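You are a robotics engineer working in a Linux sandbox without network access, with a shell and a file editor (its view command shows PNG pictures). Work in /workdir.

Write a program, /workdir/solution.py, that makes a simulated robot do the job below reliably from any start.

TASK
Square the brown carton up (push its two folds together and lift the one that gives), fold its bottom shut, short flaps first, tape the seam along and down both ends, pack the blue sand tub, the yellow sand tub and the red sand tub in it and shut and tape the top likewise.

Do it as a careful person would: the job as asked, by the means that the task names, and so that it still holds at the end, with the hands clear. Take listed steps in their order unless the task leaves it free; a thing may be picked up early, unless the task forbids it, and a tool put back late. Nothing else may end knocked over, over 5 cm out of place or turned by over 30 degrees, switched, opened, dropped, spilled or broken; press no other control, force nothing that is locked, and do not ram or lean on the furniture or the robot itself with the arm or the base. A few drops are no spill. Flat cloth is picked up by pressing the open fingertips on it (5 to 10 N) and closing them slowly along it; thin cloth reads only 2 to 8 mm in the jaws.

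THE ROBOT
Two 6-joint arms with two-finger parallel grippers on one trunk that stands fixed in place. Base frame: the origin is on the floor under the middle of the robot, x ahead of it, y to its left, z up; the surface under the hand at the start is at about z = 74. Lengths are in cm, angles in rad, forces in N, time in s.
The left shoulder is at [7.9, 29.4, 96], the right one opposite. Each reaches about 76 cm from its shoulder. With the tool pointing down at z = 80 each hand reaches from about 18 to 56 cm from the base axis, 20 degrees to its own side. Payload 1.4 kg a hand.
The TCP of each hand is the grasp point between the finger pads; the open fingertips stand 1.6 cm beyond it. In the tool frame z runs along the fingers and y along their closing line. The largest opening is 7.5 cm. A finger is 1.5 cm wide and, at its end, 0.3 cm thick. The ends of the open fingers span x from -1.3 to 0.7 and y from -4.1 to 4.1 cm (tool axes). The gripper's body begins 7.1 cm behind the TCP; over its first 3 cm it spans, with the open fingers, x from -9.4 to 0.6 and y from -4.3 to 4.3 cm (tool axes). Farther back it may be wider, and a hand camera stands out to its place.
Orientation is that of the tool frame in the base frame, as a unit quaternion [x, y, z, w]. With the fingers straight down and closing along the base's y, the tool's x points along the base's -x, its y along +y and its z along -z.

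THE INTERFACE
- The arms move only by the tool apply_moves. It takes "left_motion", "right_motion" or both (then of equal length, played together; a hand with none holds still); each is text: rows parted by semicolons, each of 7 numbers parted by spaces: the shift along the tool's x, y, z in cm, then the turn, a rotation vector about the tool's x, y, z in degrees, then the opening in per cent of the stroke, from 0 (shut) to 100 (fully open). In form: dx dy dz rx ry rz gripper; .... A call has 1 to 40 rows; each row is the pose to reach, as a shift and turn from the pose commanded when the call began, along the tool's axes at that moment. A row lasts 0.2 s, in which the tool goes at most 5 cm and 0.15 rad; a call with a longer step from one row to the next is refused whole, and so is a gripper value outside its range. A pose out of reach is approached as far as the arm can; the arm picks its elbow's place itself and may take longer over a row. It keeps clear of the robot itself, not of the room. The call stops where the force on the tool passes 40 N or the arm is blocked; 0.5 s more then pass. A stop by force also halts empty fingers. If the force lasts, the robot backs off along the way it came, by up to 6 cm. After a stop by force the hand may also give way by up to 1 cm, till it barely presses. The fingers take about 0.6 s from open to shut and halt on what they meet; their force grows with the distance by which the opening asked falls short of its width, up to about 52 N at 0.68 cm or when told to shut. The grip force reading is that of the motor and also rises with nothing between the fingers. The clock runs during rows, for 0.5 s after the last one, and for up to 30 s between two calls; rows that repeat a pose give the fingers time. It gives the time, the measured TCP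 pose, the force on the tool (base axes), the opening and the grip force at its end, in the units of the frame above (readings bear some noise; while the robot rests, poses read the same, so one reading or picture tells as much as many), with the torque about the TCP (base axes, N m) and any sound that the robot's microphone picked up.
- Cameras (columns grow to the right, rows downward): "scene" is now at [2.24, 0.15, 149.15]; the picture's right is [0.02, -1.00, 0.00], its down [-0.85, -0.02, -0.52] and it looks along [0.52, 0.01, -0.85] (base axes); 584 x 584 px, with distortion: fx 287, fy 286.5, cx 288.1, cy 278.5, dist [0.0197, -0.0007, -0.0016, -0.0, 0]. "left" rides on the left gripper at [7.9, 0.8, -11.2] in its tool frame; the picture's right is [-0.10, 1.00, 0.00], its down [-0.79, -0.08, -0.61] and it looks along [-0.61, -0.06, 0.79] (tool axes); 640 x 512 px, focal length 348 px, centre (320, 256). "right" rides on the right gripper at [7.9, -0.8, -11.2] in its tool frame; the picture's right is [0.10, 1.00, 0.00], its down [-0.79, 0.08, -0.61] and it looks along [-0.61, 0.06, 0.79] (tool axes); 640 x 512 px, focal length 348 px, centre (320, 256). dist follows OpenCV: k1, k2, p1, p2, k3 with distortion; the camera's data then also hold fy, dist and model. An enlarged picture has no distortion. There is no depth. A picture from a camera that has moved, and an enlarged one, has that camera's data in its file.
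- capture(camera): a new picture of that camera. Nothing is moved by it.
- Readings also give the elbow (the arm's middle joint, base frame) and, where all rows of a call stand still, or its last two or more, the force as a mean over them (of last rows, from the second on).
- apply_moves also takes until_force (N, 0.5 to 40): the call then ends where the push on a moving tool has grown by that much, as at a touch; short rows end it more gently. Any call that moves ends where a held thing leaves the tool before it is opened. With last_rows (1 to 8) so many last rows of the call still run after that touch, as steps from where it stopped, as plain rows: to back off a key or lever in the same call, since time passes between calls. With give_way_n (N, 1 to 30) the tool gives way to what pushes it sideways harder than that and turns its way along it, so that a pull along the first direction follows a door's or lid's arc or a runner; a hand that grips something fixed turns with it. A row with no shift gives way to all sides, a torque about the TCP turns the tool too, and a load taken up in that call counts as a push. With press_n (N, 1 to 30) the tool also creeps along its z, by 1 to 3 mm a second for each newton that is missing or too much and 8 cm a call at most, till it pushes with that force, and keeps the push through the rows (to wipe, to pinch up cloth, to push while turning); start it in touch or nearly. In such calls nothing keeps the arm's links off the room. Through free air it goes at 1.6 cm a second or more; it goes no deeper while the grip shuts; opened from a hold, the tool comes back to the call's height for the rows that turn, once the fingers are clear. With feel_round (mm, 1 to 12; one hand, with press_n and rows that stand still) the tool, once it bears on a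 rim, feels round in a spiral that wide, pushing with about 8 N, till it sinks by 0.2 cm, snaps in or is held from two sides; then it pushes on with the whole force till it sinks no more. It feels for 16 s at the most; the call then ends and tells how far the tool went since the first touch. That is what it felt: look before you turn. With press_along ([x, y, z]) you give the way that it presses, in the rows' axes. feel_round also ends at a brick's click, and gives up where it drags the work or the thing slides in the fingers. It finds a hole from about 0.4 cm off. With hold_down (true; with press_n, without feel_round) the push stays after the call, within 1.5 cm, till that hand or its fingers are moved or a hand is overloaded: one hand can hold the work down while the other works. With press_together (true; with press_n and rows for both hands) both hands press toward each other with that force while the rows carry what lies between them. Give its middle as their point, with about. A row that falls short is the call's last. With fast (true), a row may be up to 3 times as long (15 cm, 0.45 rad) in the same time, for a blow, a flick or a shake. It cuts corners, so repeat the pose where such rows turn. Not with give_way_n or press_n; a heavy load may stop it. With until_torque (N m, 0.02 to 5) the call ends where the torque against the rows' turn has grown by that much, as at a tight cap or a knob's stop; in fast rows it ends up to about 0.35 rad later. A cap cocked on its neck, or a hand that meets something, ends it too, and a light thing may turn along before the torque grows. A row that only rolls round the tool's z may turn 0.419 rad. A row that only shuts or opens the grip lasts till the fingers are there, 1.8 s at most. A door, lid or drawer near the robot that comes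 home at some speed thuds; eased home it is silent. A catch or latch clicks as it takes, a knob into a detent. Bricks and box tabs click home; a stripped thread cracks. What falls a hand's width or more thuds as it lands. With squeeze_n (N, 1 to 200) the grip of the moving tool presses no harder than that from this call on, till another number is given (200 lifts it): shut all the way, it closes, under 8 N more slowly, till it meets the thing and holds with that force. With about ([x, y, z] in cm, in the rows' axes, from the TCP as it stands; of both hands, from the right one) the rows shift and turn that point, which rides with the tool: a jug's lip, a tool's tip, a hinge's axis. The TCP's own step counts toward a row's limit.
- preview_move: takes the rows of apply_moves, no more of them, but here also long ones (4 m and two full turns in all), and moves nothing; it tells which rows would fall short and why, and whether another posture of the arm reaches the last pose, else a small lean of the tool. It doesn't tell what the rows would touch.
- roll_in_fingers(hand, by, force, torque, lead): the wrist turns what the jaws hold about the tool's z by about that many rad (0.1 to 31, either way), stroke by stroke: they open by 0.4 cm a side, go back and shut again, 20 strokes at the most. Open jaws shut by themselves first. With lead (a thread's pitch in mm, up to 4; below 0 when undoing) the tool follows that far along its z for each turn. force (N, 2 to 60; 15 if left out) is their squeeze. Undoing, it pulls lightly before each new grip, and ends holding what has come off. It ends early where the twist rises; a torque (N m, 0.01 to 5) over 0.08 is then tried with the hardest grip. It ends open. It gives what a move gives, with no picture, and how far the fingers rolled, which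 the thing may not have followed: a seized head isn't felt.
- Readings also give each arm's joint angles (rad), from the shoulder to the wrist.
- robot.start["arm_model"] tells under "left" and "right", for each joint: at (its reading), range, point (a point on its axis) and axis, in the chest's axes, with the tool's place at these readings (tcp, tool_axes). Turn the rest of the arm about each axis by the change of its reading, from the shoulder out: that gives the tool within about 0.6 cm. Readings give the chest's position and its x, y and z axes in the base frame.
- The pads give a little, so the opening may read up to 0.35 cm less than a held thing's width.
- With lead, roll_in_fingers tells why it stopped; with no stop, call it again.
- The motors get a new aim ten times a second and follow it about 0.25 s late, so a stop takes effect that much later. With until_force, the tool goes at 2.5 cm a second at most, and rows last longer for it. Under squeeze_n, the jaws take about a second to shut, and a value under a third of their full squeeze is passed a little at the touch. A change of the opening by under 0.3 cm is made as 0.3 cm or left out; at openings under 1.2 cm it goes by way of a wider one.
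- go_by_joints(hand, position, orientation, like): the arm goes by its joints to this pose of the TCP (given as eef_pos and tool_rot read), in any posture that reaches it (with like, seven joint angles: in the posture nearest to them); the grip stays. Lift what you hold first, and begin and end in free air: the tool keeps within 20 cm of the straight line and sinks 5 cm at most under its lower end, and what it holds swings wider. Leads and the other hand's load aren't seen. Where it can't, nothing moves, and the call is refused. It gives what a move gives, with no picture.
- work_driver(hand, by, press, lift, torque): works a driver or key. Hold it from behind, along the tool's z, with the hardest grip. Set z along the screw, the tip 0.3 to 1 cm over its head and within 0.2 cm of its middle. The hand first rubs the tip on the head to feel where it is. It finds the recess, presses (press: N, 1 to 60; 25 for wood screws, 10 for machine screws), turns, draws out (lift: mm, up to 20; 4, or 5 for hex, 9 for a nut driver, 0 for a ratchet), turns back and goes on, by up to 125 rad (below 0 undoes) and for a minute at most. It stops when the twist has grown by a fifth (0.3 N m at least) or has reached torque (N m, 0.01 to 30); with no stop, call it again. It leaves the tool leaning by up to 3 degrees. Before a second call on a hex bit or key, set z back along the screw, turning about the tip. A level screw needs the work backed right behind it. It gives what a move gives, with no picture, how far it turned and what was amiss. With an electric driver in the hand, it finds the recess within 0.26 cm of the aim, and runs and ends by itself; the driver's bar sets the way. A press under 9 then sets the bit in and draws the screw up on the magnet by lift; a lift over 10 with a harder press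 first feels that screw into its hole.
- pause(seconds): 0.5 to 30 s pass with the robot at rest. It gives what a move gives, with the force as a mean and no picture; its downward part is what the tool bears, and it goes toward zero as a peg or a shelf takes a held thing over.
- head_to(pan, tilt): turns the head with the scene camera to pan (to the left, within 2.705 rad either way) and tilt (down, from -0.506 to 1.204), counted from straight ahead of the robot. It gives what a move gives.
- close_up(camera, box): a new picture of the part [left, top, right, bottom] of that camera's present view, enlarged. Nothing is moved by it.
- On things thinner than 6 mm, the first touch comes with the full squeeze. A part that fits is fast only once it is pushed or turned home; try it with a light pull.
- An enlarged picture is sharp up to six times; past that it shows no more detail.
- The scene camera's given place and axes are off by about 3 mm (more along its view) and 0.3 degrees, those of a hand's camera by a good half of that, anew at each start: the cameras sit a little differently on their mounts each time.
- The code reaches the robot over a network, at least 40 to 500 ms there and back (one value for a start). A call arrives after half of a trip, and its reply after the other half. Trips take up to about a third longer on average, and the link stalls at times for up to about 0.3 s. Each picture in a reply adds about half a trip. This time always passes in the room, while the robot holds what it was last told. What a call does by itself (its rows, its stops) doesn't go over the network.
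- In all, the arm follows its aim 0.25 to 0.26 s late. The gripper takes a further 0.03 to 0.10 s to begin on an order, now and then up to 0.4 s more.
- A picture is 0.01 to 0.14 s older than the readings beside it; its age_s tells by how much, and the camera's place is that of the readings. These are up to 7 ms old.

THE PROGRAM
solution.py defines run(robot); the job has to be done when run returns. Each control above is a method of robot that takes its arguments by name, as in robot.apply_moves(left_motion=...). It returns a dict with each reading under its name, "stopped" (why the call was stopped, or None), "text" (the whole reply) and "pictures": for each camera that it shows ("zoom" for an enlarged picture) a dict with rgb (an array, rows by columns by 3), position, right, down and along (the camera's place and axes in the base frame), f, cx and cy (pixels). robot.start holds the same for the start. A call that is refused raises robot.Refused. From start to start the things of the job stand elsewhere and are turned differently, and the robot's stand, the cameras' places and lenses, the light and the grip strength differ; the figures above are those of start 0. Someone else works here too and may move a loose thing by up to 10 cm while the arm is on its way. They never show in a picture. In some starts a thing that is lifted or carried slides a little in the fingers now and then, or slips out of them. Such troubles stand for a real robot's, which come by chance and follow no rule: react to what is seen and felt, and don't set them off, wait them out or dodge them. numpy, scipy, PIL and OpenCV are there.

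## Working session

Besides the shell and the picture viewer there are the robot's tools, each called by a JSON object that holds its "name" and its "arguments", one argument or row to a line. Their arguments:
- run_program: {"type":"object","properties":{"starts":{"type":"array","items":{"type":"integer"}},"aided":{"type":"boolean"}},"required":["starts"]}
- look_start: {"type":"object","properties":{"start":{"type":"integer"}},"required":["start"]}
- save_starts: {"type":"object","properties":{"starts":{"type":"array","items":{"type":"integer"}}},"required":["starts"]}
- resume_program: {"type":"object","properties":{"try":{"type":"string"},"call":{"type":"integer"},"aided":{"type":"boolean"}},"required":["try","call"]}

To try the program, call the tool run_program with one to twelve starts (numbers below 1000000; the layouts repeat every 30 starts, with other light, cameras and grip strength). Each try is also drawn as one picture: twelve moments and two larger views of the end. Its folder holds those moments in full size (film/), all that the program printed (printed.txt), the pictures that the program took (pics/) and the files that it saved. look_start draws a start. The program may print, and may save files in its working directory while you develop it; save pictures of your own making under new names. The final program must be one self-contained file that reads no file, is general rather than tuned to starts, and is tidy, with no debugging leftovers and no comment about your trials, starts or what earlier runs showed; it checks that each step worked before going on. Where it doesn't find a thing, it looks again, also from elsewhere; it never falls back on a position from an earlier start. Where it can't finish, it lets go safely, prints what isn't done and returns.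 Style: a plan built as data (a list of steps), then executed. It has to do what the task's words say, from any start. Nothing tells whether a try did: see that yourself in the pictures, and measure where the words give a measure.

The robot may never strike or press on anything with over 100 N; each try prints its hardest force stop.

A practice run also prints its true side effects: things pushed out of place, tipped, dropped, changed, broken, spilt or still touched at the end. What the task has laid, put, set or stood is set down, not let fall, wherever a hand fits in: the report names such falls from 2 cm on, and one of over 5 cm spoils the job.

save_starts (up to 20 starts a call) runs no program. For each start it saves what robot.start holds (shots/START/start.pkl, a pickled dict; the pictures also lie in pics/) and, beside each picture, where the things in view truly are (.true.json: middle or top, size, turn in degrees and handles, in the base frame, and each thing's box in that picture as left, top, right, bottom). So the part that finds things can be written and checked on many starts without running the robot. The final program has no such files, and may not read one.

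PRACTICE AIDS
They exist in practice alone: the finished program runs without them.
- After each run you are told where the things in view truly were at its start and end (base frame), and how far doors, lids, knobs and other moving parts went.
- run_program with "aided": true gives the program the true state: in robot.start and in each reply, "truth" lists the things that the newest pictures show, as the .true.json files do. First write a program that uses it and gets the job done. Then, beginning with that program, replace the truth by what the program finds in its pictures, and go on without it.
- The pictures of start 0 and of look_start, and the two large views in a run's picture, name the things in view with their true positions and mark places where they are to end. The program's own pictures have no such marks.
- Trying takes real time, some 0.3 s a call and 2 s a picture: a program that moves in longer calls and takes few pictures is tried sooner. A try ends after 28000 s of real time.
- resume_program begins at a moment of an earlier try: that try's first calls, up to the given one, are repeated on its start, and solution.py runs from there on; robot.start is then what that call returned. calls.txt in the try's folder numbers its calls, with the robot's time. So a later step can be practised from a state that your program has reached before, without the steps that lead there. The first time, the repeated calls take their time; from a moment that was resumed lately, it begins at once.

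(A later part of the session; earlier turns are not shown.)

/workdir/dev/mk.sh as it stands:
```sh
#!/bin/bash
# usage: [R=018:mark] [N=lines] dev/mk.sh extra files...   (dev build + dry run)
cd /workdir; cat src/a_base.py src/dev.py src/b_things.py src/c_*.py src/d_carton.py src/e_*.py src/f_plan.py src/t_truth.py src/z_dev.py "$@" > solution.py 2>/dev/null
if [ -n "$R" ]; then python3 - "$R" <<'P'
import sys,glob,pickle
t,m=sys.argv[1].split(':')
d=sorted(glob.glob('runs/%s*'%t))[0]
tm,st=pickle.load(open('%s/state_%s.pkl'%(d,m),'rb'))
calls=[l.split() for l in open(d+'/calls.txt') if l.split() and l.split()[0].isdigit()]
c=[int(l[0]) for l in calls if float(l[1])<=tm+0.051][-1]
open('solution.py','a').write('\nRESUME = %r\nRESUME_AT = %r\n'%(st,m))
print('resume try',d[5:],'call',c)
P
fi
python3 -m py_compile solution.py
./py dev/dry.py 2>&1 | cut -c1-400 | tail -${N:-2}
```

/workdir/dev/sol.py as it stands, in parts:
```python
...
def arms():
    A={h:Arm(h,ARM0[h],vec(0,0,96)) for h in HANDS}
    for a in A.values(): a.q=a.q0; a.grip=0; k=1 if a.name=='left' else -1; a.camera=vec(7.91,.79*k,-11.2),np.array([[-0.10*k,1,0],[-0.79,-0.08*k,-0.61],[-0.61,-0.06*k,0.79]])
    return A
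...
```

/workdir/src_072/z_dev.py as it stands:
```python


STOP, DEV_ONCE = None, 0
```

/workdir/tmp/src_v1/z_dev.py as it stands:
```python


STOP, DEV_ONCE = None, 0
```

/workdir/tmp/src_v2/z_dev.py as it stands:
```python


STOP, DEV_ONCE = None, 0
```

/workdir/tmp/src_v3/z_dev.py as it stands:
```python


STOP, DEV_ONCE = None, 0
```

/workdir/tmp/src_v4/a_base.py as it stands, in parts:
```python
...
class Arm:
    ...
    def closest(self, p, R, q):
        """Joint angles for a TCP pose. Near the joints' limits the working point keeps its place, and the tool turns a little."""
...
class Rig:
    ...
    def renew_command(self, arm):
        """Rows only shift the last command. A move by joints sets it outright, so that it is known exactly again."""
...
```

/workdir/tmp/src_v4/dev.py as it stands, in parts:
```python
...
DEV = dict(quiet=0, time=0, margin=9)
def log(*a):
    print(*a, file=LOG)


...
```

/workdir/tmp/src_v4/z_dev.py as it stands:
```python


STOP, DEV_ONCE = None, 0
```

```bash
cd /workdir && cat > tmp/o.py <<'E'
STOP, DEV_ONCE = 23, 2
_resume = resume
def resume(job):
    k = _resume(job)
    for arm in job.rig.arms.values():
        if not DEV.get('dry'):
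            arm.adrift = True; job.rig.renew_command(arm)
    return k
_pb = pinch_board
def pinch_board(job, arm):
    log('   Q', np.round(arm.q, 3), 'want', np.round(arm.closest(*arm.aim, arm.q), 3))
    try: _pb(job, arm)
    finally: log('   Q', np.round(arm.q, 3))
E
R=132_start257:22 dev/mk.sh tmp/o.py
```

```text
resume try 132_start257 call 504
   margin 0.38 
DRY OK arms gap 37.1 time 32 cpu 0.2
```

{"name": "resume_program", "arguments": {
  "try": "131_start257",
  "call": 501,
  "aided": true
}}

```text
start 257: the program ran to its end; ended at 1182 s after 16 calls; force stops 0; side effects: none; picture: runs/134_start257/film.png
truly, at the start (base frame, cm): blue sand tub middle [49.8, 7.0, 76.5], turned -88.0 degrees; brown carton inside top [49.9, -22.3, 81.8], turned -105.0 degrees; yellow sand tub middle [55.7, -0.9, 76.5], turned -51.0 degrees; red sand tub middle [58.8, 8.5, 76.5], turned -81.0 degrees; brown carton front bottom flap middle [45.7, -21.2, 74.2], turned to 0.0 degrees (shut 90.0, open 0.0); brown carton left bottom flap middle [47.0, -17.9, 74.8], turned to 0.0 degrees (shut 90.0, open 0.0); brown carton back bottom flap middle [41.7, -35.6, 75.1], turned to 0.0 degrees (shut 90.0, open 0.0); folded yellow t-shirt middle [56.8, 30.8, 77.1], turned -89.0 degrees; brown carton left wall middle [55.2, -20.1, 74.8], turned to 2.0 degrees (shut 90.0, open 0.0); folded yellow t-shirt middle [57.9, 30.1, 75.0], turned -91.0 degrees; brown carton back wall middle [50.3, -38.0, 75.1], turned to 178.0 degrees (shut 90.0, open 0.0); brown carton left top flap middle [63.3, -22.3, 74.8], turned to 0.0 degrees (shut 90.0, open 0.0); brown carton front top flap middle [62.8, -25.8, 74.2], turned to 0.0 degrees (shut 90.0, open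 0.0)
truly, at the end (base frame, cm): brown carton middle [60.9, -19.6, 79.2], turned -76.0 degrees; blue sand tub middle [54.3, -21.0, 76.5], turned 93.0 degrees; yellow sand tub middle [51.7, -15.8, 76.8], turned 33.0 degrees; red sand tub middle [54.8, -28.1, 76.8], turned 172.0 degrees; red tape gun middle [52.1, -50.9, 76.9], turned 51.0 degrees; brown carton back top flap middle [48.9, -22.9, 86.8], turned to 50.1 degrees (shut 90.0, open 0.0); brown carton back wall middle [46.1, -23.6, 79.3], turned to 91.2 degrees (shut 90.0, open 0.0); folded yellow t-shirt middle [56.8, 30.8, 77.1], turned -89.0 degrees; brown carton right top flap middle [55.2, -28.8, 84.1], turned to 87.8 degrees (shut 90.0, open 0.0); folded yellow t-shirt middle [57.9, 30.1, 75.0], turned -91.0 degrees; brown carton right wall middle [56.2, -32.5, 79.3], turned to 88.8 degrees (shut 90.0, open 0.0)
truly, parts that move: brown carton front bottom flap turns from 90 (shut) to 0 (open) degrees: 0 at the start, -34.8 to 90.1 on the way, 89.9 at the end; brown carton left bottom flap turns from 90 (shut) to 0 (open) degrees: 0 at the start, 0 to 139.8 on the way, 89.7 at the end; brown carton back bottom flap turns from 90 (shut) to 0 (open) degrees: 0 at the start, -20 to 90.3 on the way, 89.9 at the end; brown carton left wall turns from 90 (shut) to 0 (open) degrees: 2 at the start, 2 to 135 on the way, 88.8 at the end; brown carton back wall turns from 90 (shut) to 0 (open) degrees: 178 at the start, 45 to 178 on the way, 91.2 at the end; brown carton left top flap turns from 90 (shut) to 0 (open) degrees: 0 at the start, 0 to 125 on the way, 87.4 at the end; brown carton front top flap turns from 90 (shut) to 0 (open) degrees: 0 at the start, -22.9 to 76 on the way, 43.2 at the end;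 brown carton back top flap turns from 90 (shut) to 0 (open) degrees: 0 at the start, -33.8 to 86.7 on the way, 50.1 at the end
```

```bash
cd /workdir && cp tmp/final_v4.py solution.py; cut -c1-220 runs/134_start257/log.txt
```

```text
   RENEW left (0.1 -0.0 0.0) 
   RENEW right (0.0 0.1 0.0) 
== 23 fold the far top flap
   BOX upright (50.4 -21.3 96.2 90.6 44.0 -8.0 88.0 88.0) misfit 0.03 err (0.1 0.1 0.1) yaw -0.1 skew 88
   ANG Btf=45 Bw=92 rtf=88 rw=88 [57.9, -20.3, 79.2] -84.0 90
t1152 l (56.8 -4.2 90.9) e(0.1 0.2 0.3) w4.2 
   OFF 0.39
   CONFIRM (0.0 -0.0 -0.0 -0.0) misfit 0.04 gain 0.00
t1154 l (57.4 -10.9 89.2) e(-0.2 0.3 -0.6) w4.2 
   Q [ 0.451  1.396  0.432  0.311  0.535 -0.291] want [ 0.454  1.393  0.42   0.309  0.542 -0.297]
t1156 l (57.4 -10.9 89.2) e(0.3 0.3 -1.8) w0.2 
   Q [ 0.451  1.421  0.417  0.305  0.563 -0.291]
t1162 l (52.3 -11.5 85.0) e(-0.3 -0.5 1.9) F(0.0 0.0 -5.0)lag 8.0*0.50 w0.5 
   ANG Bbf=90 Btf=87 Bw=91 fbf=90 ftf=76 lbf=90 ltf=89 lw=89 rtf=90 rw=89 [61.2, -19.9, 79.2] -77.0 90
t1175 l (51.3 -4.8 88.6) e(-0.1 -0.1 -0.4) w3.0 
t1181 l (22.0 42.0 97.0) e(0.2 -0.1 0.1) w3.0 
   OFF 0.21
   BOX upright (53.5 -21.6 105.0 88.4 48.0 44.0 88.0 88.0) misfit 0.05 err (-0.0 0.0 0.1) yaw 0.8 skew 89
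   ANG Bbf=90 Btf=50 Bw=91 fbf=90 ftf=43 lbf=90 ltf=87 lw=89 rtf=88 rw=89 [60.9, -19.6, 79.2] -76.0 90
MARK 23 1180.7
```

```bash
cd /workdir && md5sum solution.py tmp/final_v4.py && wc solution.py && ls runs | tail -5 && grep -n "def fold_long_flap" -A110 solution.py
```

```text
e8ddc9152ac0c39527bca4407bece555  solution.py
e8ddc9152ac0c39527bca4407bece555  tmp/final_v4.py
  2268  13532 101681 solution.py
132_start227
132_start254
132_start257
133_start257
134_start257
1479:def fold_long_flap(job, flap):
1480-    """Pinch a long flap by its left end, and keep it folded till its crease has set.
1481-
1482-    The second flap is held nearer to its crease, so that the fingers pass the edge of the first.
1483-    """
1484-    rig, arm, box = job.rig, job.rig.left, see_box(job)
1485-    along, radius = (9.5, 4.8) if job.flaps[NEAR + FAR - flap] > 20 else (9.0, 6.2)
1486-
1487-    def pinch(angle, grip=0, push=0.0, back=0.0):
1488-        way = pinch_long_flap(box, flap, along, 76, angle, radius, grip, -push * Z)
1489-        return way._replace(p=way.p - back * way.R[:, 2])
1490-
1491-    first = max(-5, job.flaps[flap])
1492-    arm.point = TCP
1493-    rig.travel(arm, pinch(first, 55, 0, 7))
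1494-    confirm_box(job)
1495-    rig.move(left=pinch(first, 55), step=2)
1496-    pinch_board(job, arm)
1497-    if job.stance == UPRIGHT and job.flaps[:LEFT].max() < 20:
1498-        tuck_short_flaps(job, box, pinch)
1499-        first = 34
1500-    rig.move(left=[pinch(angle, 0, 5) for angle in (0, 15, 30, 45, 60, 75, 84) if angle > first], swing=0.06)
1501-    rig.wait(8)
1502-    rig.move(left=[pinch(60, 0, 3), pinch(50), pinch(50, 40), pinch(50, 40), pinch(50, 40, 0, 7)], step=2)
1503-    job.flaps[flap] = 46
1504-    job.expect(flaps=(*job.flaps[:LEFT], 88, 88))
1505-    park(job)
1506-
1507-
1508-def long_flap_is_folded(job, flap):
1509-    see_box(job, scan=(NEAR, FAR))
1510-    return job.flaps[flap] > 33
1511-
1512-
1513-# ---------------------------------------------------------------- turning the carton
1514-
1515-TAPING_YAW = 131
1516-
1517-
1518-def carry(job, route, axes):
1519-    """Squeeze the carton's end walls between the two shut hands and take it along a route.
1520-
1521-    The route yields the middle between the hands, the yaw and the hands' pitch; axes gives both tools' axes for these two.
1522-    """
1523-    rig, squeeze = job.rig, 5
1524-    rig.left.point = rig.right.point = TIP
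1525-    walls = [END + 0.2, END + 0.2]
1526-
1527-    def hands(middle, yaw, pitch, gap=0.0, push=0.0, back=0.0):
1528-        return [Way(middle + (wall + gap) * out - back * R[:, 2], R, 0, -push * out)
1529-                for wall, out, R in zip(walls, (toward(yaw), -toward(yaw)), axes(yaw, pitch))]
1530-
1531-    def go(*poses, **pace):
1532-        rig.move(*map(list, zip(*poses)), **pace)
1533-
1534-    def away(middle, yaw, pitch):
1535-        return hands(middle, yaw, pitch, 2.5, 0, 5)
1536-
1537-    pose = next(route)
1538-    for arm, way in zip(rig.arms.values(), away(*pose)):
1539-        rig.travel(arm, way)
1540-    confirm_box(job)
1541-    go(hands(*pose, 2.5), hands(*pose), hands(*pose, 0, squeeze), step=1.5, hold=2)
1542-    walls[:] = [(arm.at() - pose[0]) @ toward(pose[1]) * side for arm, side in zip(rig.arms.values(), (1, -1))]
1543-    if abs(sum(walls) - 2 * END) > 3.5:
1544-        raise Trouble('the hands have missed the end walls')
1545-    go(hands(*pose, 0, squeeze))
1546-    for onward in route:
1547-        count = max(1, int(max(abs(onward[1] - pose[1]), abs(onward[2] - pose[2])) / 8))
1548-        stages = [[a + (b - a) * k / count for a, b in zip(pose, onward)] for k in range(1, count + 1)]
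1549-        go(*[hands(*stage, 0, squeeze) for stage in stages], step=1.2, swing=0.08)
1550-        pose = onward
1551-    go(hands(*pose), hands(*pose, 2.5), away(*pose), step=2)
1552-
1553-
1554-def is_turned(job, place):
1555-    return lies_in_place(job, getattr(job, place), 3, 6)
1556-
1557-
1558-def swivel(job, place):
1559-    """Slide and turn the carton on the table. It slips between the fingers, so what it lags is looked at and made up for."""
1560-    def axes(yaw, pitch):
1561-        s = toward(yaw)
1562-        return lean(yaw - 170, 45, -90), turn(s, -pitch) @ frame(sin(9) * s - cos(9) * Z, toward(yaw - 90))
1563-
1564-    def pose(box):
1565-        return level(box.centre, job.box.centre[2] + 1) - 3 * box.n, box.yaw, np.interp(box.yaw, (90, 142), (35, 61))
1566-
1567-    def route(goal):
1568-        yield pose(job.box)
1569-        yield pose(goal)
1570-        job.expect(box=goal)
1571-        yield pose(goal._replace(yaw=goal.yaw + np.clip(goal.yaw - see_box(job).yaw, -7, 6)))
1572-        job.expect(box=goal)
1573-
1574-    if not is_turned(job, place):
1575-        carry(job, route(getattr(job, place)), axes)
1576-        park(job)
1577-
1578-
1579-def against_end(inward, n, splay, pitch):
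1580-    """Tool axes that put a finger's rough back on an end wall; the pitch is counted from straight down toward n."""
1581-    return frame(sin(splay) * inward + cos(splay) * (sin(pitch) * n - cos(pitch) * Z), np.cross(Z, n))
1582-
1583-
1584-def lay_down(job):
1585-    """Tilt the taped carton onto its far edge, draw that edge nearer, and ease the carton over onto a long wall."""
1586-    def axes(yaw, pitch):
1587-        s, n = toward(yaw), toward(yaw - 90)
1588-        return against_end(-s, n, 50, pitch), against_end(s, n, 35, pitch)
1589-
```

```bash
cd /workdir; cat tmp/o.py; cat tmp/c1.py
```

```text
STOP, DEV_ONCE = 23, 2
_resume = resume
def resume(job):
    k = _resume(job)
    for arm in job.rig.arms.values():
        if not DEV.get('dry'):
            arm.adrift = True; job.rig.renew_command(arm)
    return k
_pb = pinch_board
def pinch_board(job, arm):
    log('   Q', np.round(arm.q, 3), 'want', np.round(arm.closest(*arm.aim, arm.q), 3))
    try: _pb(job, arm)
    finally: log('   Q', np.round(arm.q, 3))
import pickle,numpy as np,ast,re
g={'__name__':'lib'}; exec(compile(open('tmp/final_v4.py').read(),'s','exec'),g); globals().update(g)
src=open('src/dev.py').read(); ARM0=eval(re.search(r'^ARM0 = (.*)$',src,re.M).group(1))
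arm=Arm('left',ARM0['left'],vec(0,0,96))
tm,st=pickle.load(open('runs/132_start257/state_22.pkl','rb')); st=pickle.loads(st)
d=st['arms']['left']; arm.dq,arm.dp=d['dq'],d['dp']; print(np.round(arm.dq,3),np.round(arm.dp,2))
arm.point=TCP
q=np.array([0.452,1.332,0.478,0.213,0.543,-0.281]); arm.q=q
p,R=arm.fk(q); print('hand',np.round(p,1),np.round(R,2), 'raw',np.round(arm.chain(q)[0],1))
class B: pass
def box(x,y,yaw):
    b=B(); b.s=toward(yaw); b.n=toward(yaw-90); b.yaw=yaw; b.rim=vec(x,y,84.25); return b
for (x,y,yaw) in ((50.3,-21.3,96.5),(51.3,-21,100),(50.2,-21.4,98.2),(46.3,-20.5,97),(46.3,-18,97)):
  for tilt in (76,70,64,58):
    b=box(x,y,yaw); out=[]
    for a in (-5,30,84):
        w=pinch_long_flap(b,FAR,9.5,tilt,a,4.8,0,NO_PUSH)
        qq,m=arm.solve(w.p,w.R); out.append('%s m%.2f'%(np.round(qq,2),m))
        if a==-5: p0=w.p
    print(x,y,yaw,tilt,np.round(p0,1),*out)
```

```bash
cd /workdir && grep -n "def pinch_long_flap" -A22 solution.py; grep -n "def pinch_board" -A22 solution.py; grep -n "def elbow" -A12 solution.py; grep -n "def tuck_short_flaps" -A40 solution.py; grep -n "def square" -A50 solution.py; grep -n "^def plan\|^PLAN\|^def run" -A70 solution.py | tail -150
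```

```text
1389:def pinch_long_flap(box, flap, along, tilt, angle, radius, grip, force):
1390-    """The left hand's place on the near or the far long flap."""
1391-    side = 1 if flap == FAR else -1
1392-    R = turn(box.s, -side * angle) @ lean(box.yaw - 180, tilt)
1393-    return Way(on_flap(box, -side * box.n, angle, radius, 0) + along * box.s, R, grip, force)
1394-
1395-
1396-def spread(job):
1397-    """Bend both long flaps outward, so that the short ones can pass between them."""
1398-    rig, box = job.rig, see_box(job)
1399-    s, n = box.s, box.n
1400-    rig.left.point, rig.right.point = TCP, TIP
1401-    farthest = [on_flap(box, -n, *pose, -0.6) + 4.5 * s for pose in ((20, 10.5), (-35, 6))]
1402-    R_right = max((lean(azimuth, tilt) for tilt in (38, 44) for azimuth in (55, 48, 41)),
1403-                  key=lambda R: rig.right.ease([Way(place, R) for place in farthest]))
1404-
1405-    def pinch(angle, radius=6.0, grip=0, stiffness=0.0):
1406-        return pinch_long_flap(box, NEAR, 6.5, 55, angle, radius, grip, folding_push(-n, -angle, radius, stiffness))
1407-
1408-    def tip(angle, radius=6.0, stiffness=0.0):
1409-        return Way(on_flap(box, -n, angle, radius, -0.6) + 4.5 * s, R_right, 0, folding_push(n, -angle, radius, stiffness))
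1410-
1411-    rig.travel(rig.left, pinch(-10, 12, 50))
1331:def pinch_board(job, arm):
1332-    job.rig.move(**{arm.name: Way(grip=0)}, hold=2)
1333-    if not 0.05 < arm.width < 0.7:
1334-        raise Trouble('the %s hand has missed the flap' % arm.name)
1335-
1336-
1337-def stand(job, stance):
1338-    """Pinch the upper flap of the lying carton and tumble it onto its far end."""
1339-    if job.stance == stance:
1340-        return
1341-    rig, arm, box, bench = job.rig, job.rig.right, see_box(job), job.bench
1342-    foot = FLAP + 0.15 if stance == BOTTOM_UP else BOARD
1343-    hinge = box.centre - HALF_HEIGHT * box.n + (HALF_WIDTH + BOARD / 2) * Z
1344-    arm.point = TCP
1345-
1346-    def pinch(hinge, tilt, yaw):
1347-        R = lean(yaw - 90, tilt, 90)
1348-        return Way(hinge - 5.5 * R[:, 2] - 5 * toward(yaw), R)
1349-
1350-    def tumbled(angle, short=2.0, above=-0.3):
1351-        lever = (HALF_WIDTH + SIDE + BOARD / 2) * Z - (2 * HALF_HEIGHT + foot) * bench.n
1352-        return bench.centre - (SIDE + short) * bench.n + above * Z + turn(bench.s, angle) @ lever
1353-
211:    def elbow(self, way):
212-        """How far the elbow is bent at a waypoint. A stretched arm keeps its height badly."""
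213-        return self.solve(way.p - way.R @ self.point, way.R)[0][2]
214-
215-    def sag(self, q, force):
216-        """How far the soft joints yield while the tool carries its load and pushes with this force."""
217-        p, R, points, axes = self.chain(q + self.dq)
218-        torque = np.cross(p + R @ self.point - points, -force) + np.cross(p + R @ self.weight_at - points, -self.weight * Z)
219-        return (torque * axes).sum(1) / 100 / JOINT_STIFFNESS
220-
221-    def command_for(self, q, force):
222-        """The pose to command for a push. A hand that lags too far behind counts as blocked, so the push may be lessened."""
223-        place = self.fk(q)[0]
1465:def tuck_short_flaps(job, box, pinch):
1466-    """Hold both short flaps down with the open right hand, while the left one draws the near flap over them."""
1467-    rig, s, n = job.rig, box.s, box.n
1468-    R = lean(box.yaw, 26, 90)
1469-    rig.right.point = TIP + 3.9 * np.sign(R[:, 1] @ s) * Y
1470-    spot = box.rim + 5.2 * s - 1.6 * n - 1.2 * Z
1471-    above = Way(spot + 14 * Z - 5 * s + 2 * n, turn(s, -20) @ R, 100)
1472-    between = Way(spot + 7 * Z - 2 * s + 0.5 * n, turn(s, -4) @ R)
1473-    rig.travel(rig.right, above)
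1474-    rig.move(right=[between, Way(spot + 3.5 * Z, R), Way(spot, force=-5 * Z)], step=1.5)
1475-    rig.move(left=pinch(34, 0, 2), swing=0.06)
1476-    rig.move(right=[Way(spot + 3 * Z, force=NO_PUSH), between, above], step=2)
1477-
1478-
1479-def fold_long_flap(job, flap):
1480-    """Pinch a long flap by its left end, and keep it folded till its crease has set.
1481-
1482-    The second flap is held nearer to its crease, so that the fingers pass the edge of the first.
1483-    """
1484-    rig, arm, box = job.rig, job.rig.left, see_box(job)
1485-    along, radius = (9.5, 4.8) if job.flaps[NEAR + FAR - flap] > 20 else (9.0, 6.2)
1486-
1487-    def pinch(angle, grip=0, push=0.0, back=0.0):
1488-        way = pinch_long_flap(box, flap, along, 76, angle, radius, grip, -push * Z)
1489-        return way._replace(p=way.p - back * way.R[:, 2])
1490-
1491-    first = max(-5, job.flaps[flap])
1492-    arm.point = TCP
1493-    rig.travel(arm, pinch(first, 55, 0, 7))
1494-    confirm_box(job)
1495-    rig.move(left=pinch(first, 55), step=2)
1496-    pinch_board(job, arm)
1497-    if job.stance == UPRIGHT and job.flaps[:LEFT].max() < 20:
1498-        tuck_short_flaps(job, box, pinch)
1499-        first = 34
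1500-    rig.move(left=[pinch(angle, 0, 5) for angle in (0, 15, 30, 45, 60, 75, 84) if angle > first], swing=0.06)
1501-    rig.wait(8)
1502-    rig.move(left=[pinch(60, 0, 3), pinch(50), pinch(50, 40), pinch(50, 40), pinch(50, 40, 0, 7)], step=2)
1503-    job.flaps[flap] = 46
1504-    job.expect(flaps=(*job.flaps[:LEFT], 88, 88))
1505-    park(job)
1284:def square(job):
1285-    """Hold the flat carton down, push its right fold toward the left one and lift it.
1286-
1287-    The creases spring back, so the walls are taken well past upright.
1288-    """
1289-    rig, flat = job.rig, see_box(job)
1290-    middle, s, n = level(flat.centre, TABLE), flat.s, flat.n
1291-    rig.left.point, rig.right.point = TIP_EDGE, vec(0, -3.75, 1.6)
1292-    pin, fold = middle - 1.5 * s - 14.5 * n, middle - 27.2 * s - 1.5 * n
1293-    R_left = max((turn(s, -38) @ lean(flat.yaw - 180, tilt) for tilt in (25, 30, 35, 40)),
1294-                 key=lambda R: min(0.9, rig.left.elbow(Way(pin + 3.2 * n, R))))
1295-    R_right = turn(n, 40) @ turn(s, -27) @ lean(flat.yaw - 90)
1296-    rig.travel(rig.left, Way(pin + 6 * Z, R_left, 0))
1297-    rig.travel(rig.right, Way(fold + 6 * Z, R_right, 100))
1298-    confirm_box(job)
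1299-    rig.move(left=Way(pin + Z), right=Way(fold + Z), step=2)
1300-    fold = level(fold, rig.feel(rig.right, fold + 0.7 * Z))
1301-    rig.move(right=Way(fold - 0.3 * Z, force=NO_PUSH))
1302-    pin_flat(job, pin, s, n)
1303-    rig.move(right=Way(fold + 1.7 * s + 0.2 * Z, force=4 * s), step=0.7)
1304-    if (rig.right.at() - rig.right.goal()) @ s > 1.2:
1305-        raise Trouble('the flat carton slid from under the left finger')
1306-    hinge = middle - HALF_LENGTH * s + 0.5 * Z - 1.5 * n
1307-    rig.right.point = vec(0, -3.75, 1.2)
1308-
1309-    def arc(angle, radius, push):
1310-        out = sin(angle) * Z - cos(angle) * s
1311-        R = R_right @ turn(Y, 15 * np.clip((angle - 70) / 50, 0, 1))
1312-        return Way(hinge + radius * out, R, force=-push * out * (1 - angle / 150))
1313-
1314-    rig.move(right=[arc(a, 14.5, 4) for a in range(5, 46, 5)], step=1.5)
1315-    if not is_opening(job, 45):
1316-        rig.move(right=[arc(a, 14.5, 0) for a in range(40, -1, -10)], step=1.5)
1317-        raise Trouble('the flat carton does not open')
1318-    rig.move(right=[arc(a, 14.5, 4) for a in range(50, 91, 5)] + [arc(a, 13.5, 4) for a in range(95, 138, 6)], step=1.5)
1319-    rig.wait(6)
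1320-    rig.move(right=[arc(a, 13.5, 0) for a in range(130, 65, -10)])
1321-    rig.move(left=[Way(force=NO_PUSH), Way(pin - 2.5 * n + 7 * Z)], right=Way(rig.right.goal() + 4 * Z - 4 * s))
1322-    job.expect(LYING, Box(middle + n, flat.yaw))
1323-    park(job)
1324-
1325-
1326-def is_square(job):
1327-    see_box(job, (FLAT, LYING))
1328-    return job.stance == LYING and abs(job.carton[3] - 90) < 14
1329-
1330-
1331-def pinch_board(job, arm):
1332-    job.rig.move(**{arm.name: Way(grip=0)}, hold=2)
1333-    if not 0.05 < arm.width < 0.7:
1334-        raise Trouble('the %s hand has missed the flap' % arm.name)
695-    if not count:
696-        raise Trouble('nothing of the colour sought is in view')
697-    return labels == 1 + np.bincount(labels.ravel())[1:].argmax()
698-
699-
700-# The carton's stances, and the angle between its long and short walls in each.
701-FLAT, LYING, LYING_TAPED, BOTTOM_UP, UPRIGHT = 'flat', 'lying', 'lying with its bottom shut', 'bottom up', 'upright'
702-SKEWS = {FLAT: 2, LYING: 90, LYING_TAPED: 90, BOTTOM_UP: 90, UPRIGHT: 90}
703-NEAR, FAR, LEFT, RIGHT = range(4)
704-
705-
706-def carton_axes(stance, x, y, yaw, skew):
707-    """The carton's middle, and the directions of its long walls, of its short walls and toward its working end."""
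708-    s, n = toward(yaw), toward(yaw - 90)
709-    if stance in (BOTTOM_UP, UPRIGHT):
710-        return vec(x, y, TABLE + HALF_HEIGHT + (FLAP + 0.1 if stance == BOTTOM_UP else BOARD)), s, sin(skew) * n - cos(skew) * s, Z
711-    across = sin(skew) * Z - cos(skew) * s
712-    return vec(x, y, TABLE + BOARD) + HALF_WIDTH * across, s, across, -n
713-
714-
715-def carton_flaps(middle, s, across, up, angles):
716-    """The corners of the near, far, left and right flap at one end: two at the crease, then two at the free edge."""
717-    over, beside = unit(across - s * (across @ s)), unit(s - across * (across @ s))
718-    long = [(side * HALF_WIDTH * across, -side * over, 10.7 * s, HALF_HEIGHT) for side in (-1, 1)]
719-    short = [(side * HALF_LENGTH * s, -side * beside, 7.2 * across, HALF_HEIGHT - BOARD) for side in (1, -1)]
720-    flaps = []
721-    for (wall, inward, half, height), angle in zip(long + short, angles):
722-        crease = middle + wall - BOARD / 2 * inward + height * up
723-        edge = crease + FLAP * (cos(angle) * up + sin(angle) * inward)
724-        flaps.append(np.array([crease - half, crease + half, edge + half, edge - half]))
725-    return flaps
726-
727-
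728-def carton_shape(stance, values):
729-    """Values: x, y, yaw, the angle between long and short walls, and the angles of the four flaps at the working end."""
730-    middle, s, across, up = carton_axes(stance, *values[:4])
731-    walls = cuboid(middle, (END, SIDE, HALF_HEIGHT), np.array([s, across, up])) if stance != FLAT else \
732-        cuboid(middle, (HALF_LENGTH + HALF_WIDTH, 0.55, HALF_HEIGHT), np.array([s, Z, up]))
733-    parts = [walls] + carton_flaps(middle, s, across, up, values[4:])
734-    if stance in (FLAT, LYING, BOTTOM_UP):
735-        parts += carton_flaps(middle, s, across, -up, (0, 0, 0, 0))
736-    return parts
737-
738-
739-def in_sight(eye, points, sheets):
740-    """Which points no sheet hides; a sheet is a parallelogram."""
741-    free = np.ones(len(points), bool)
742-    for a, b, _, d in sheets:
743-        normal = np.cross(b - a, d - a)
744-        share = (a - eye) @ normal / ((points - eye) @ normal + 1e-9)
745-        place = (eye + share[:, None] * (points - eye) - a) @ np.linalg.pinv(np.array([b - a, d - a]))
746-        free &= (share > 0.995) | (np.abs(place - 0.5).max(1) > 0.5)
747-    return free
748-
749-
750-def flap_angles(view, light, evidence, stance, values, which):
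751-    """The angles at which the flaps' free edges lie best on edges in the picture."""
752-    slope = np.dstack([cv2.Sobel(light, cv2.CV_32F, *order) for order in ((1, 0), (0, 1))]) * (evidence != 0)[..., None]
753-    axes = carton_axes(stance, *values[:4])
754-    walls = [np.array([a, b, b - 10 * axes[3], a - 10 * axes[3]]) for a, b, _, _ in carton_flaps(*axes, values[4:])]
755-    along = np.linspace(0.1, 0.97, 24)[:, None]
756-
--
2181:PLAN = [
2182-    Step('find the things', survey),
2183-    *[Step('calibrate the %s arm' % hand, calibrate, None, (hand,)) for hand in HANDS],
2184-    Step('slide the flat carton into reach', slide_flat, flat_is_in_place),
2185-    Step('square the carton', square, is_square, back=1),
2186-    Step('stand the carton bottom up', stand, is_standing, (BOTTOM_UP,)),
2187-    *closing('bottom'),
2188-    Step('turn the carton back', swivel, is_turned, ('bench',)),
2189-    Step('lay the carton down', lay_down, is_laid_down, back=1),
2190-    Step('stand the carton upright', stand, is_standing, (UPRIGHT,)),
2191-    closing('top')[0],
2192-    *[Step('pack the %s tub' % colour, pack, is_packed, (colour,)) for colour in COLOURS],
2193-    *closing('top')[1:],
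2194-    Step('put the gun back', move_gun, gun_lies_at, ('gun_home',)),
2195-]
2196-
2197-
2198-def back_off(job, arm, push):
2199-    """Let go of any flap, and draw the hand back against its last push and out of the work."""
2200-    def go(*ways):
2201-        job.rig.move(**{arm.name: list(ways)}, step=1.3)
2202-
2203-    def clearance():
2204-        return min(block.gap(arm.balls(arm.q)).min() for block in job.rig.blocks.values())
2205-
2206-    if arm.width < 1.2:
2207-        arm.release()
2208-    away = Z if arm.put_back else unit(0.8 * Z - arm.aim[1][:, 2])
2209-    if 0.05 < arm.width < 0.7:
2210-        away = -arm.aim[1][:, 2]
2211-        go(Way(arm.at(), None, 40, NO_PUSH), Way(), Way(), Way())
2212-    elif push.any():
2213-        go(Way(arm.at() - 0.35 * push, force=NO_PUSH))
2214-    elif not arm.put_back and arm.grip < 1 < arm.width:
2215-        go(Way(grip=100), Way(), Way(), Way())
2216-    for _ in range(8):
2217-        if clearance() > (0.5 if arm.put_back else 2):
2218-            break
2219-        go(Way(arm.goal() + 2.5 * away))
2220-
2221-
2222-def recover(job):
2223-    """Stop both pushes at once, draw the hands back, set down what they hold and park them, as far as each can be done."""
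2224-    if job.box:
2225-        job.expect(flaps=(*np.minimum(job.flaps[:LEFT], 50), *job.flaps[LEFT:]))
2226-    arms = job.rig.arms.values()
2227-    moves = [partial(job.rig.move, **{arm.name: Way(arm.at(), force=NO_PUSH) for arm in arms})]
2228-    moves += [partial(back_off, job, arm, arm.last_push) for arm in arms]
2229-    moves += [move for arm in arms for move in (lambda arm=arm: arm.put_back and arm.put_back(), partial(park, job, arm.name))]
2230-    for move in moves:
2231-        try:
2232-            move()
2233-        except Trouble as trouble:
2234-            print('While recovering:', trouble)
2235-
2236-
2237-def attempt(job, step):
2238-    """Do a step and check it. A step that was cut short may have had its effect all the same."""
2239-    done = True
2240-    job.rig.left.slack = job.rig.right.slack = SLACK
2241-    try:
2242-        step.action(job, *step.details)
2243-    except Trouble as trouble:
2244-        print('Trouble with "%s": %s.' % (step.name, trouble))
2245-        recover(job)
2246-        done = False
2247-    try:
2248-        return step.check(job, *step.details) if step.check else done
2249-    except Trouble as trouble:
2250-        print('Cannot check "%s": %s.' % (step.name, trouble))
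2251-        return False
--
2254:def run(robot):
2255-    job = Job(robot)
2256-    failures = [0] * len(PLAN)
2257-    k = 0
2258-    while k < len(PLAN):
2259-        if attempt(job, PLAN[k]):
2260-            k += 1
2261-            continue
2262-        failures[k] += 1
2263-        if failures[k] == ATTEMPTS:
2264-            recover(job)
2265-            print('Not done: %s.' % '; '.join(step.name for step in PLAN[k:]))
2266-            return
2267-        k -= PLAN[k].back
2268-    print('The carton is packed and taped.')
```

```bash
cd /workdir && cat dev/mk.sh dev/final.sh; grep -n "" runs/134_start257/log.txt | head -60
```

```text
#!/bin/bash
# usage: [R=018:mark] [N=lines] dev/mk.sh extra files...   (dev build + dry run)
cd /workdir; cat src/a_base.py src/dev.py src/b_things.py src/c_*.py src/d_carton.py src/e_*.py src/f_plan.py src/t_truth.py src/z_dev.py "$@" > solution.py 2>/dev/null
if [ -n "$R" ]; then python3 - "$R" <<'P'
import sys,glob,pickle
t,m=sys.argv[1].split(':')
d=sorted(glob.glob('runs/%s*'%t))[0]
tm,st=pickle.load(open('%s/state_%s.pkl'%(d,m),'rb'))
calls=[l.split() for l in open(d+'/calls.txt') if l.split() and l.split()[0].isdigit()]
c=[int(l[0]) for l in calls if float(l[1])<=tm+0.051][-1]
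open('solution.py','a').write('\nRESUME = %r\nRESUME_AT = %r\n'%(st,m))
print('resume try',d[5:],'call',c)
P
fi
python3 -m py_compile solution.py
./py dev/dry.py 2>&1 | cut -c1-400 | tail -${N:-2}
#!/bin/bash
# final build: no dev lines
cd /workdir; cat src/a_base.py src/b_things.py src/c_see.py src/c_true.py src/c_work.py src/d_carton.py src/e_pack.py src/e_tape.py src/f_plan.py | grep -v '#DEV' > ${1:-solution.py}
python3 -m py_compile ${1:-solution.py} && wc -l ${1:-solution.py}
python3 - ${1:-solution.py} <<'P'
import ast,sys,re,builtins,collections
src=open(sys.argv[1]).read(); tree=ast.parse(src)
loads=collections.Counter(n.id for n in ast.walk(tree) if isinstance(n,ast.Name) and isinstance(n.ctx,ast.Load))
attrs=collections.Counter(n.attr for n in ast.walk(tree) if isinstance(n,ast.Attribute) and isinstance(n.ctx,ast.Load))
top=set()
for n in tree.body:
    if isinstance(n,(ast.FunctionDef,ast.ClassDef)): top.add(n.name)
    elif isinstance(n,ast.Assign):
        for t in n.targets:
            top|={m.id for m in ast.walk(t) if isinstance(m,ast.Name) and isinstance(m.ctx,ast.Store)}
    elif isinstance(n,(ast.Import,ast.ImportFrom)): top|={(a.asname or a.name) for a in n.names}
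print('unused top:',sorted(t for t in top if not loads[t] and t!='run'))
print('unused methods:',[m.name for c in tree.body if isinstance(c,ast.ClassDef) for m in c.body if isinstance(m,ast.FunctionDef) and not attrs[m.name] and m.name!='__init__'])
print('unused attrs:',sorted({n.attr for n in ast.walk(tree) if isinstance(n,ast.Attribute) and isinstance(n.ctx,ast.Store) and not attrs[n.attr]}))
stores={n.id for n in ast.walk(tree) if isinstance(n,ast.Name) and isinstance(n.ctx,ast.Store)}|{a.arg for n in ast.walk(tree) if isinstance(n,ast.arguments) for a in n.args+n.kwonlyargs+[x for x in (n.vararg,n.kwarg) if x]}|{n.name for n in ast.walk(tree) if isinstance(n,(ast.FunctionDef,ast.ExceptHandler))}
print('undefined:',sorted(n for n in loads if n not in top|stores and not hasattr(builtins,n)))
for f in ast.walk(tree):
    if isinstance(f,ast.FunctionDef):
        l={n.id for n in ast.walk(f) if isinstance(n,ast.Name) and isinstance(n.ctx,ast.Load)}
        s={n.id for n in ast.walk(f) if isinstance(n,ast.Name) and isinstance(n.ctx,ast.Store)}|{a.arg for a in f.args.args}
        u=s-l-{'_','self'}
        if u: print('unused in',f.name,u)
print('longest',max(map(len,src.split('\n'))), 'over 140:',sum(len(l)>140 for l in src.split('\n')))
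P
1:   RENEW left (0.1 -0.0 0.0) 
2:   RENEW right (0.0 0.1 0.0) 
3:== 23 fold the far top flap
4:   BOX upright (50.4 -21.3 96.2 90.6 44.0 -8.0 88.0 88.0) misfit 0.03 err (0.1 0.1 0.1) yaw -0.1 skew 88
5:   ANG Btf=45 Bw=92 rtf=88 rw=88 [57.9, -20.3, 79.2] -84.0 90
6:t1152 l (56.8 -4.2 90.9) e(0.1 0.2 0.3) w4.2 
7:   OFF 0.39
8:   CONFIRM (0.0 -0.0 -0.0 -0.0) misfit 0.04 gain 0.00
9:t1154 l (57.4 -10.9 89.2) e(-0.2 0.3 -0.6) w4.2 
10:   Q [ 0.451  1.396  0.432  0.311  0.535 -0.291] want [ 0.454  1.393  0.42   0.309  0.542 -0.297]
11:t1156 l (57.4 -10.9 89.2) e(0.3 0.3 -1.8) w0.2 
12:   Q [ 0.451  1.421  0.417  0.305  0.563 -0.291]
13:t1162 l (52.3 -11.5 85.0) e(-0.3 -0.5 1.9) F(0.0 0.0 -5.0)lag 8.0*0.50 w0.5 
14:   ANG Bbf=90 Btf=87 Bw=91 fbf=90 ftf=76 lbf=90 ltf=89 lw=89 rtf=90 rw=89 [61.2, -19.9, 79.2] -77.0 90
15:t1175 l (51.3 -4.8 88.6) e(-0.1 -0.1 -0.4) w3.0 
16:t1181 l (22.0 42.0 97.0) e(0.2 -0.1 0.1) w3.0 
17:   OFF 0.21
18:   BOX upright (53.5 -21.6 105.0 88.4 48.0 44.0 88.0 88.0) misfit 0.05 err (-0.0 0.0 0.1) yaw 0.8 skew 89
19:   ANG Bbf=90 Btf=50 Bw=91 fbf=90 ftf=43 lbf=90 ltf=87 lw=89 rtf=88 rw=89 [60.9, -19.6, 79.2] -76.0 90
20:MARK 23 1180.7
```

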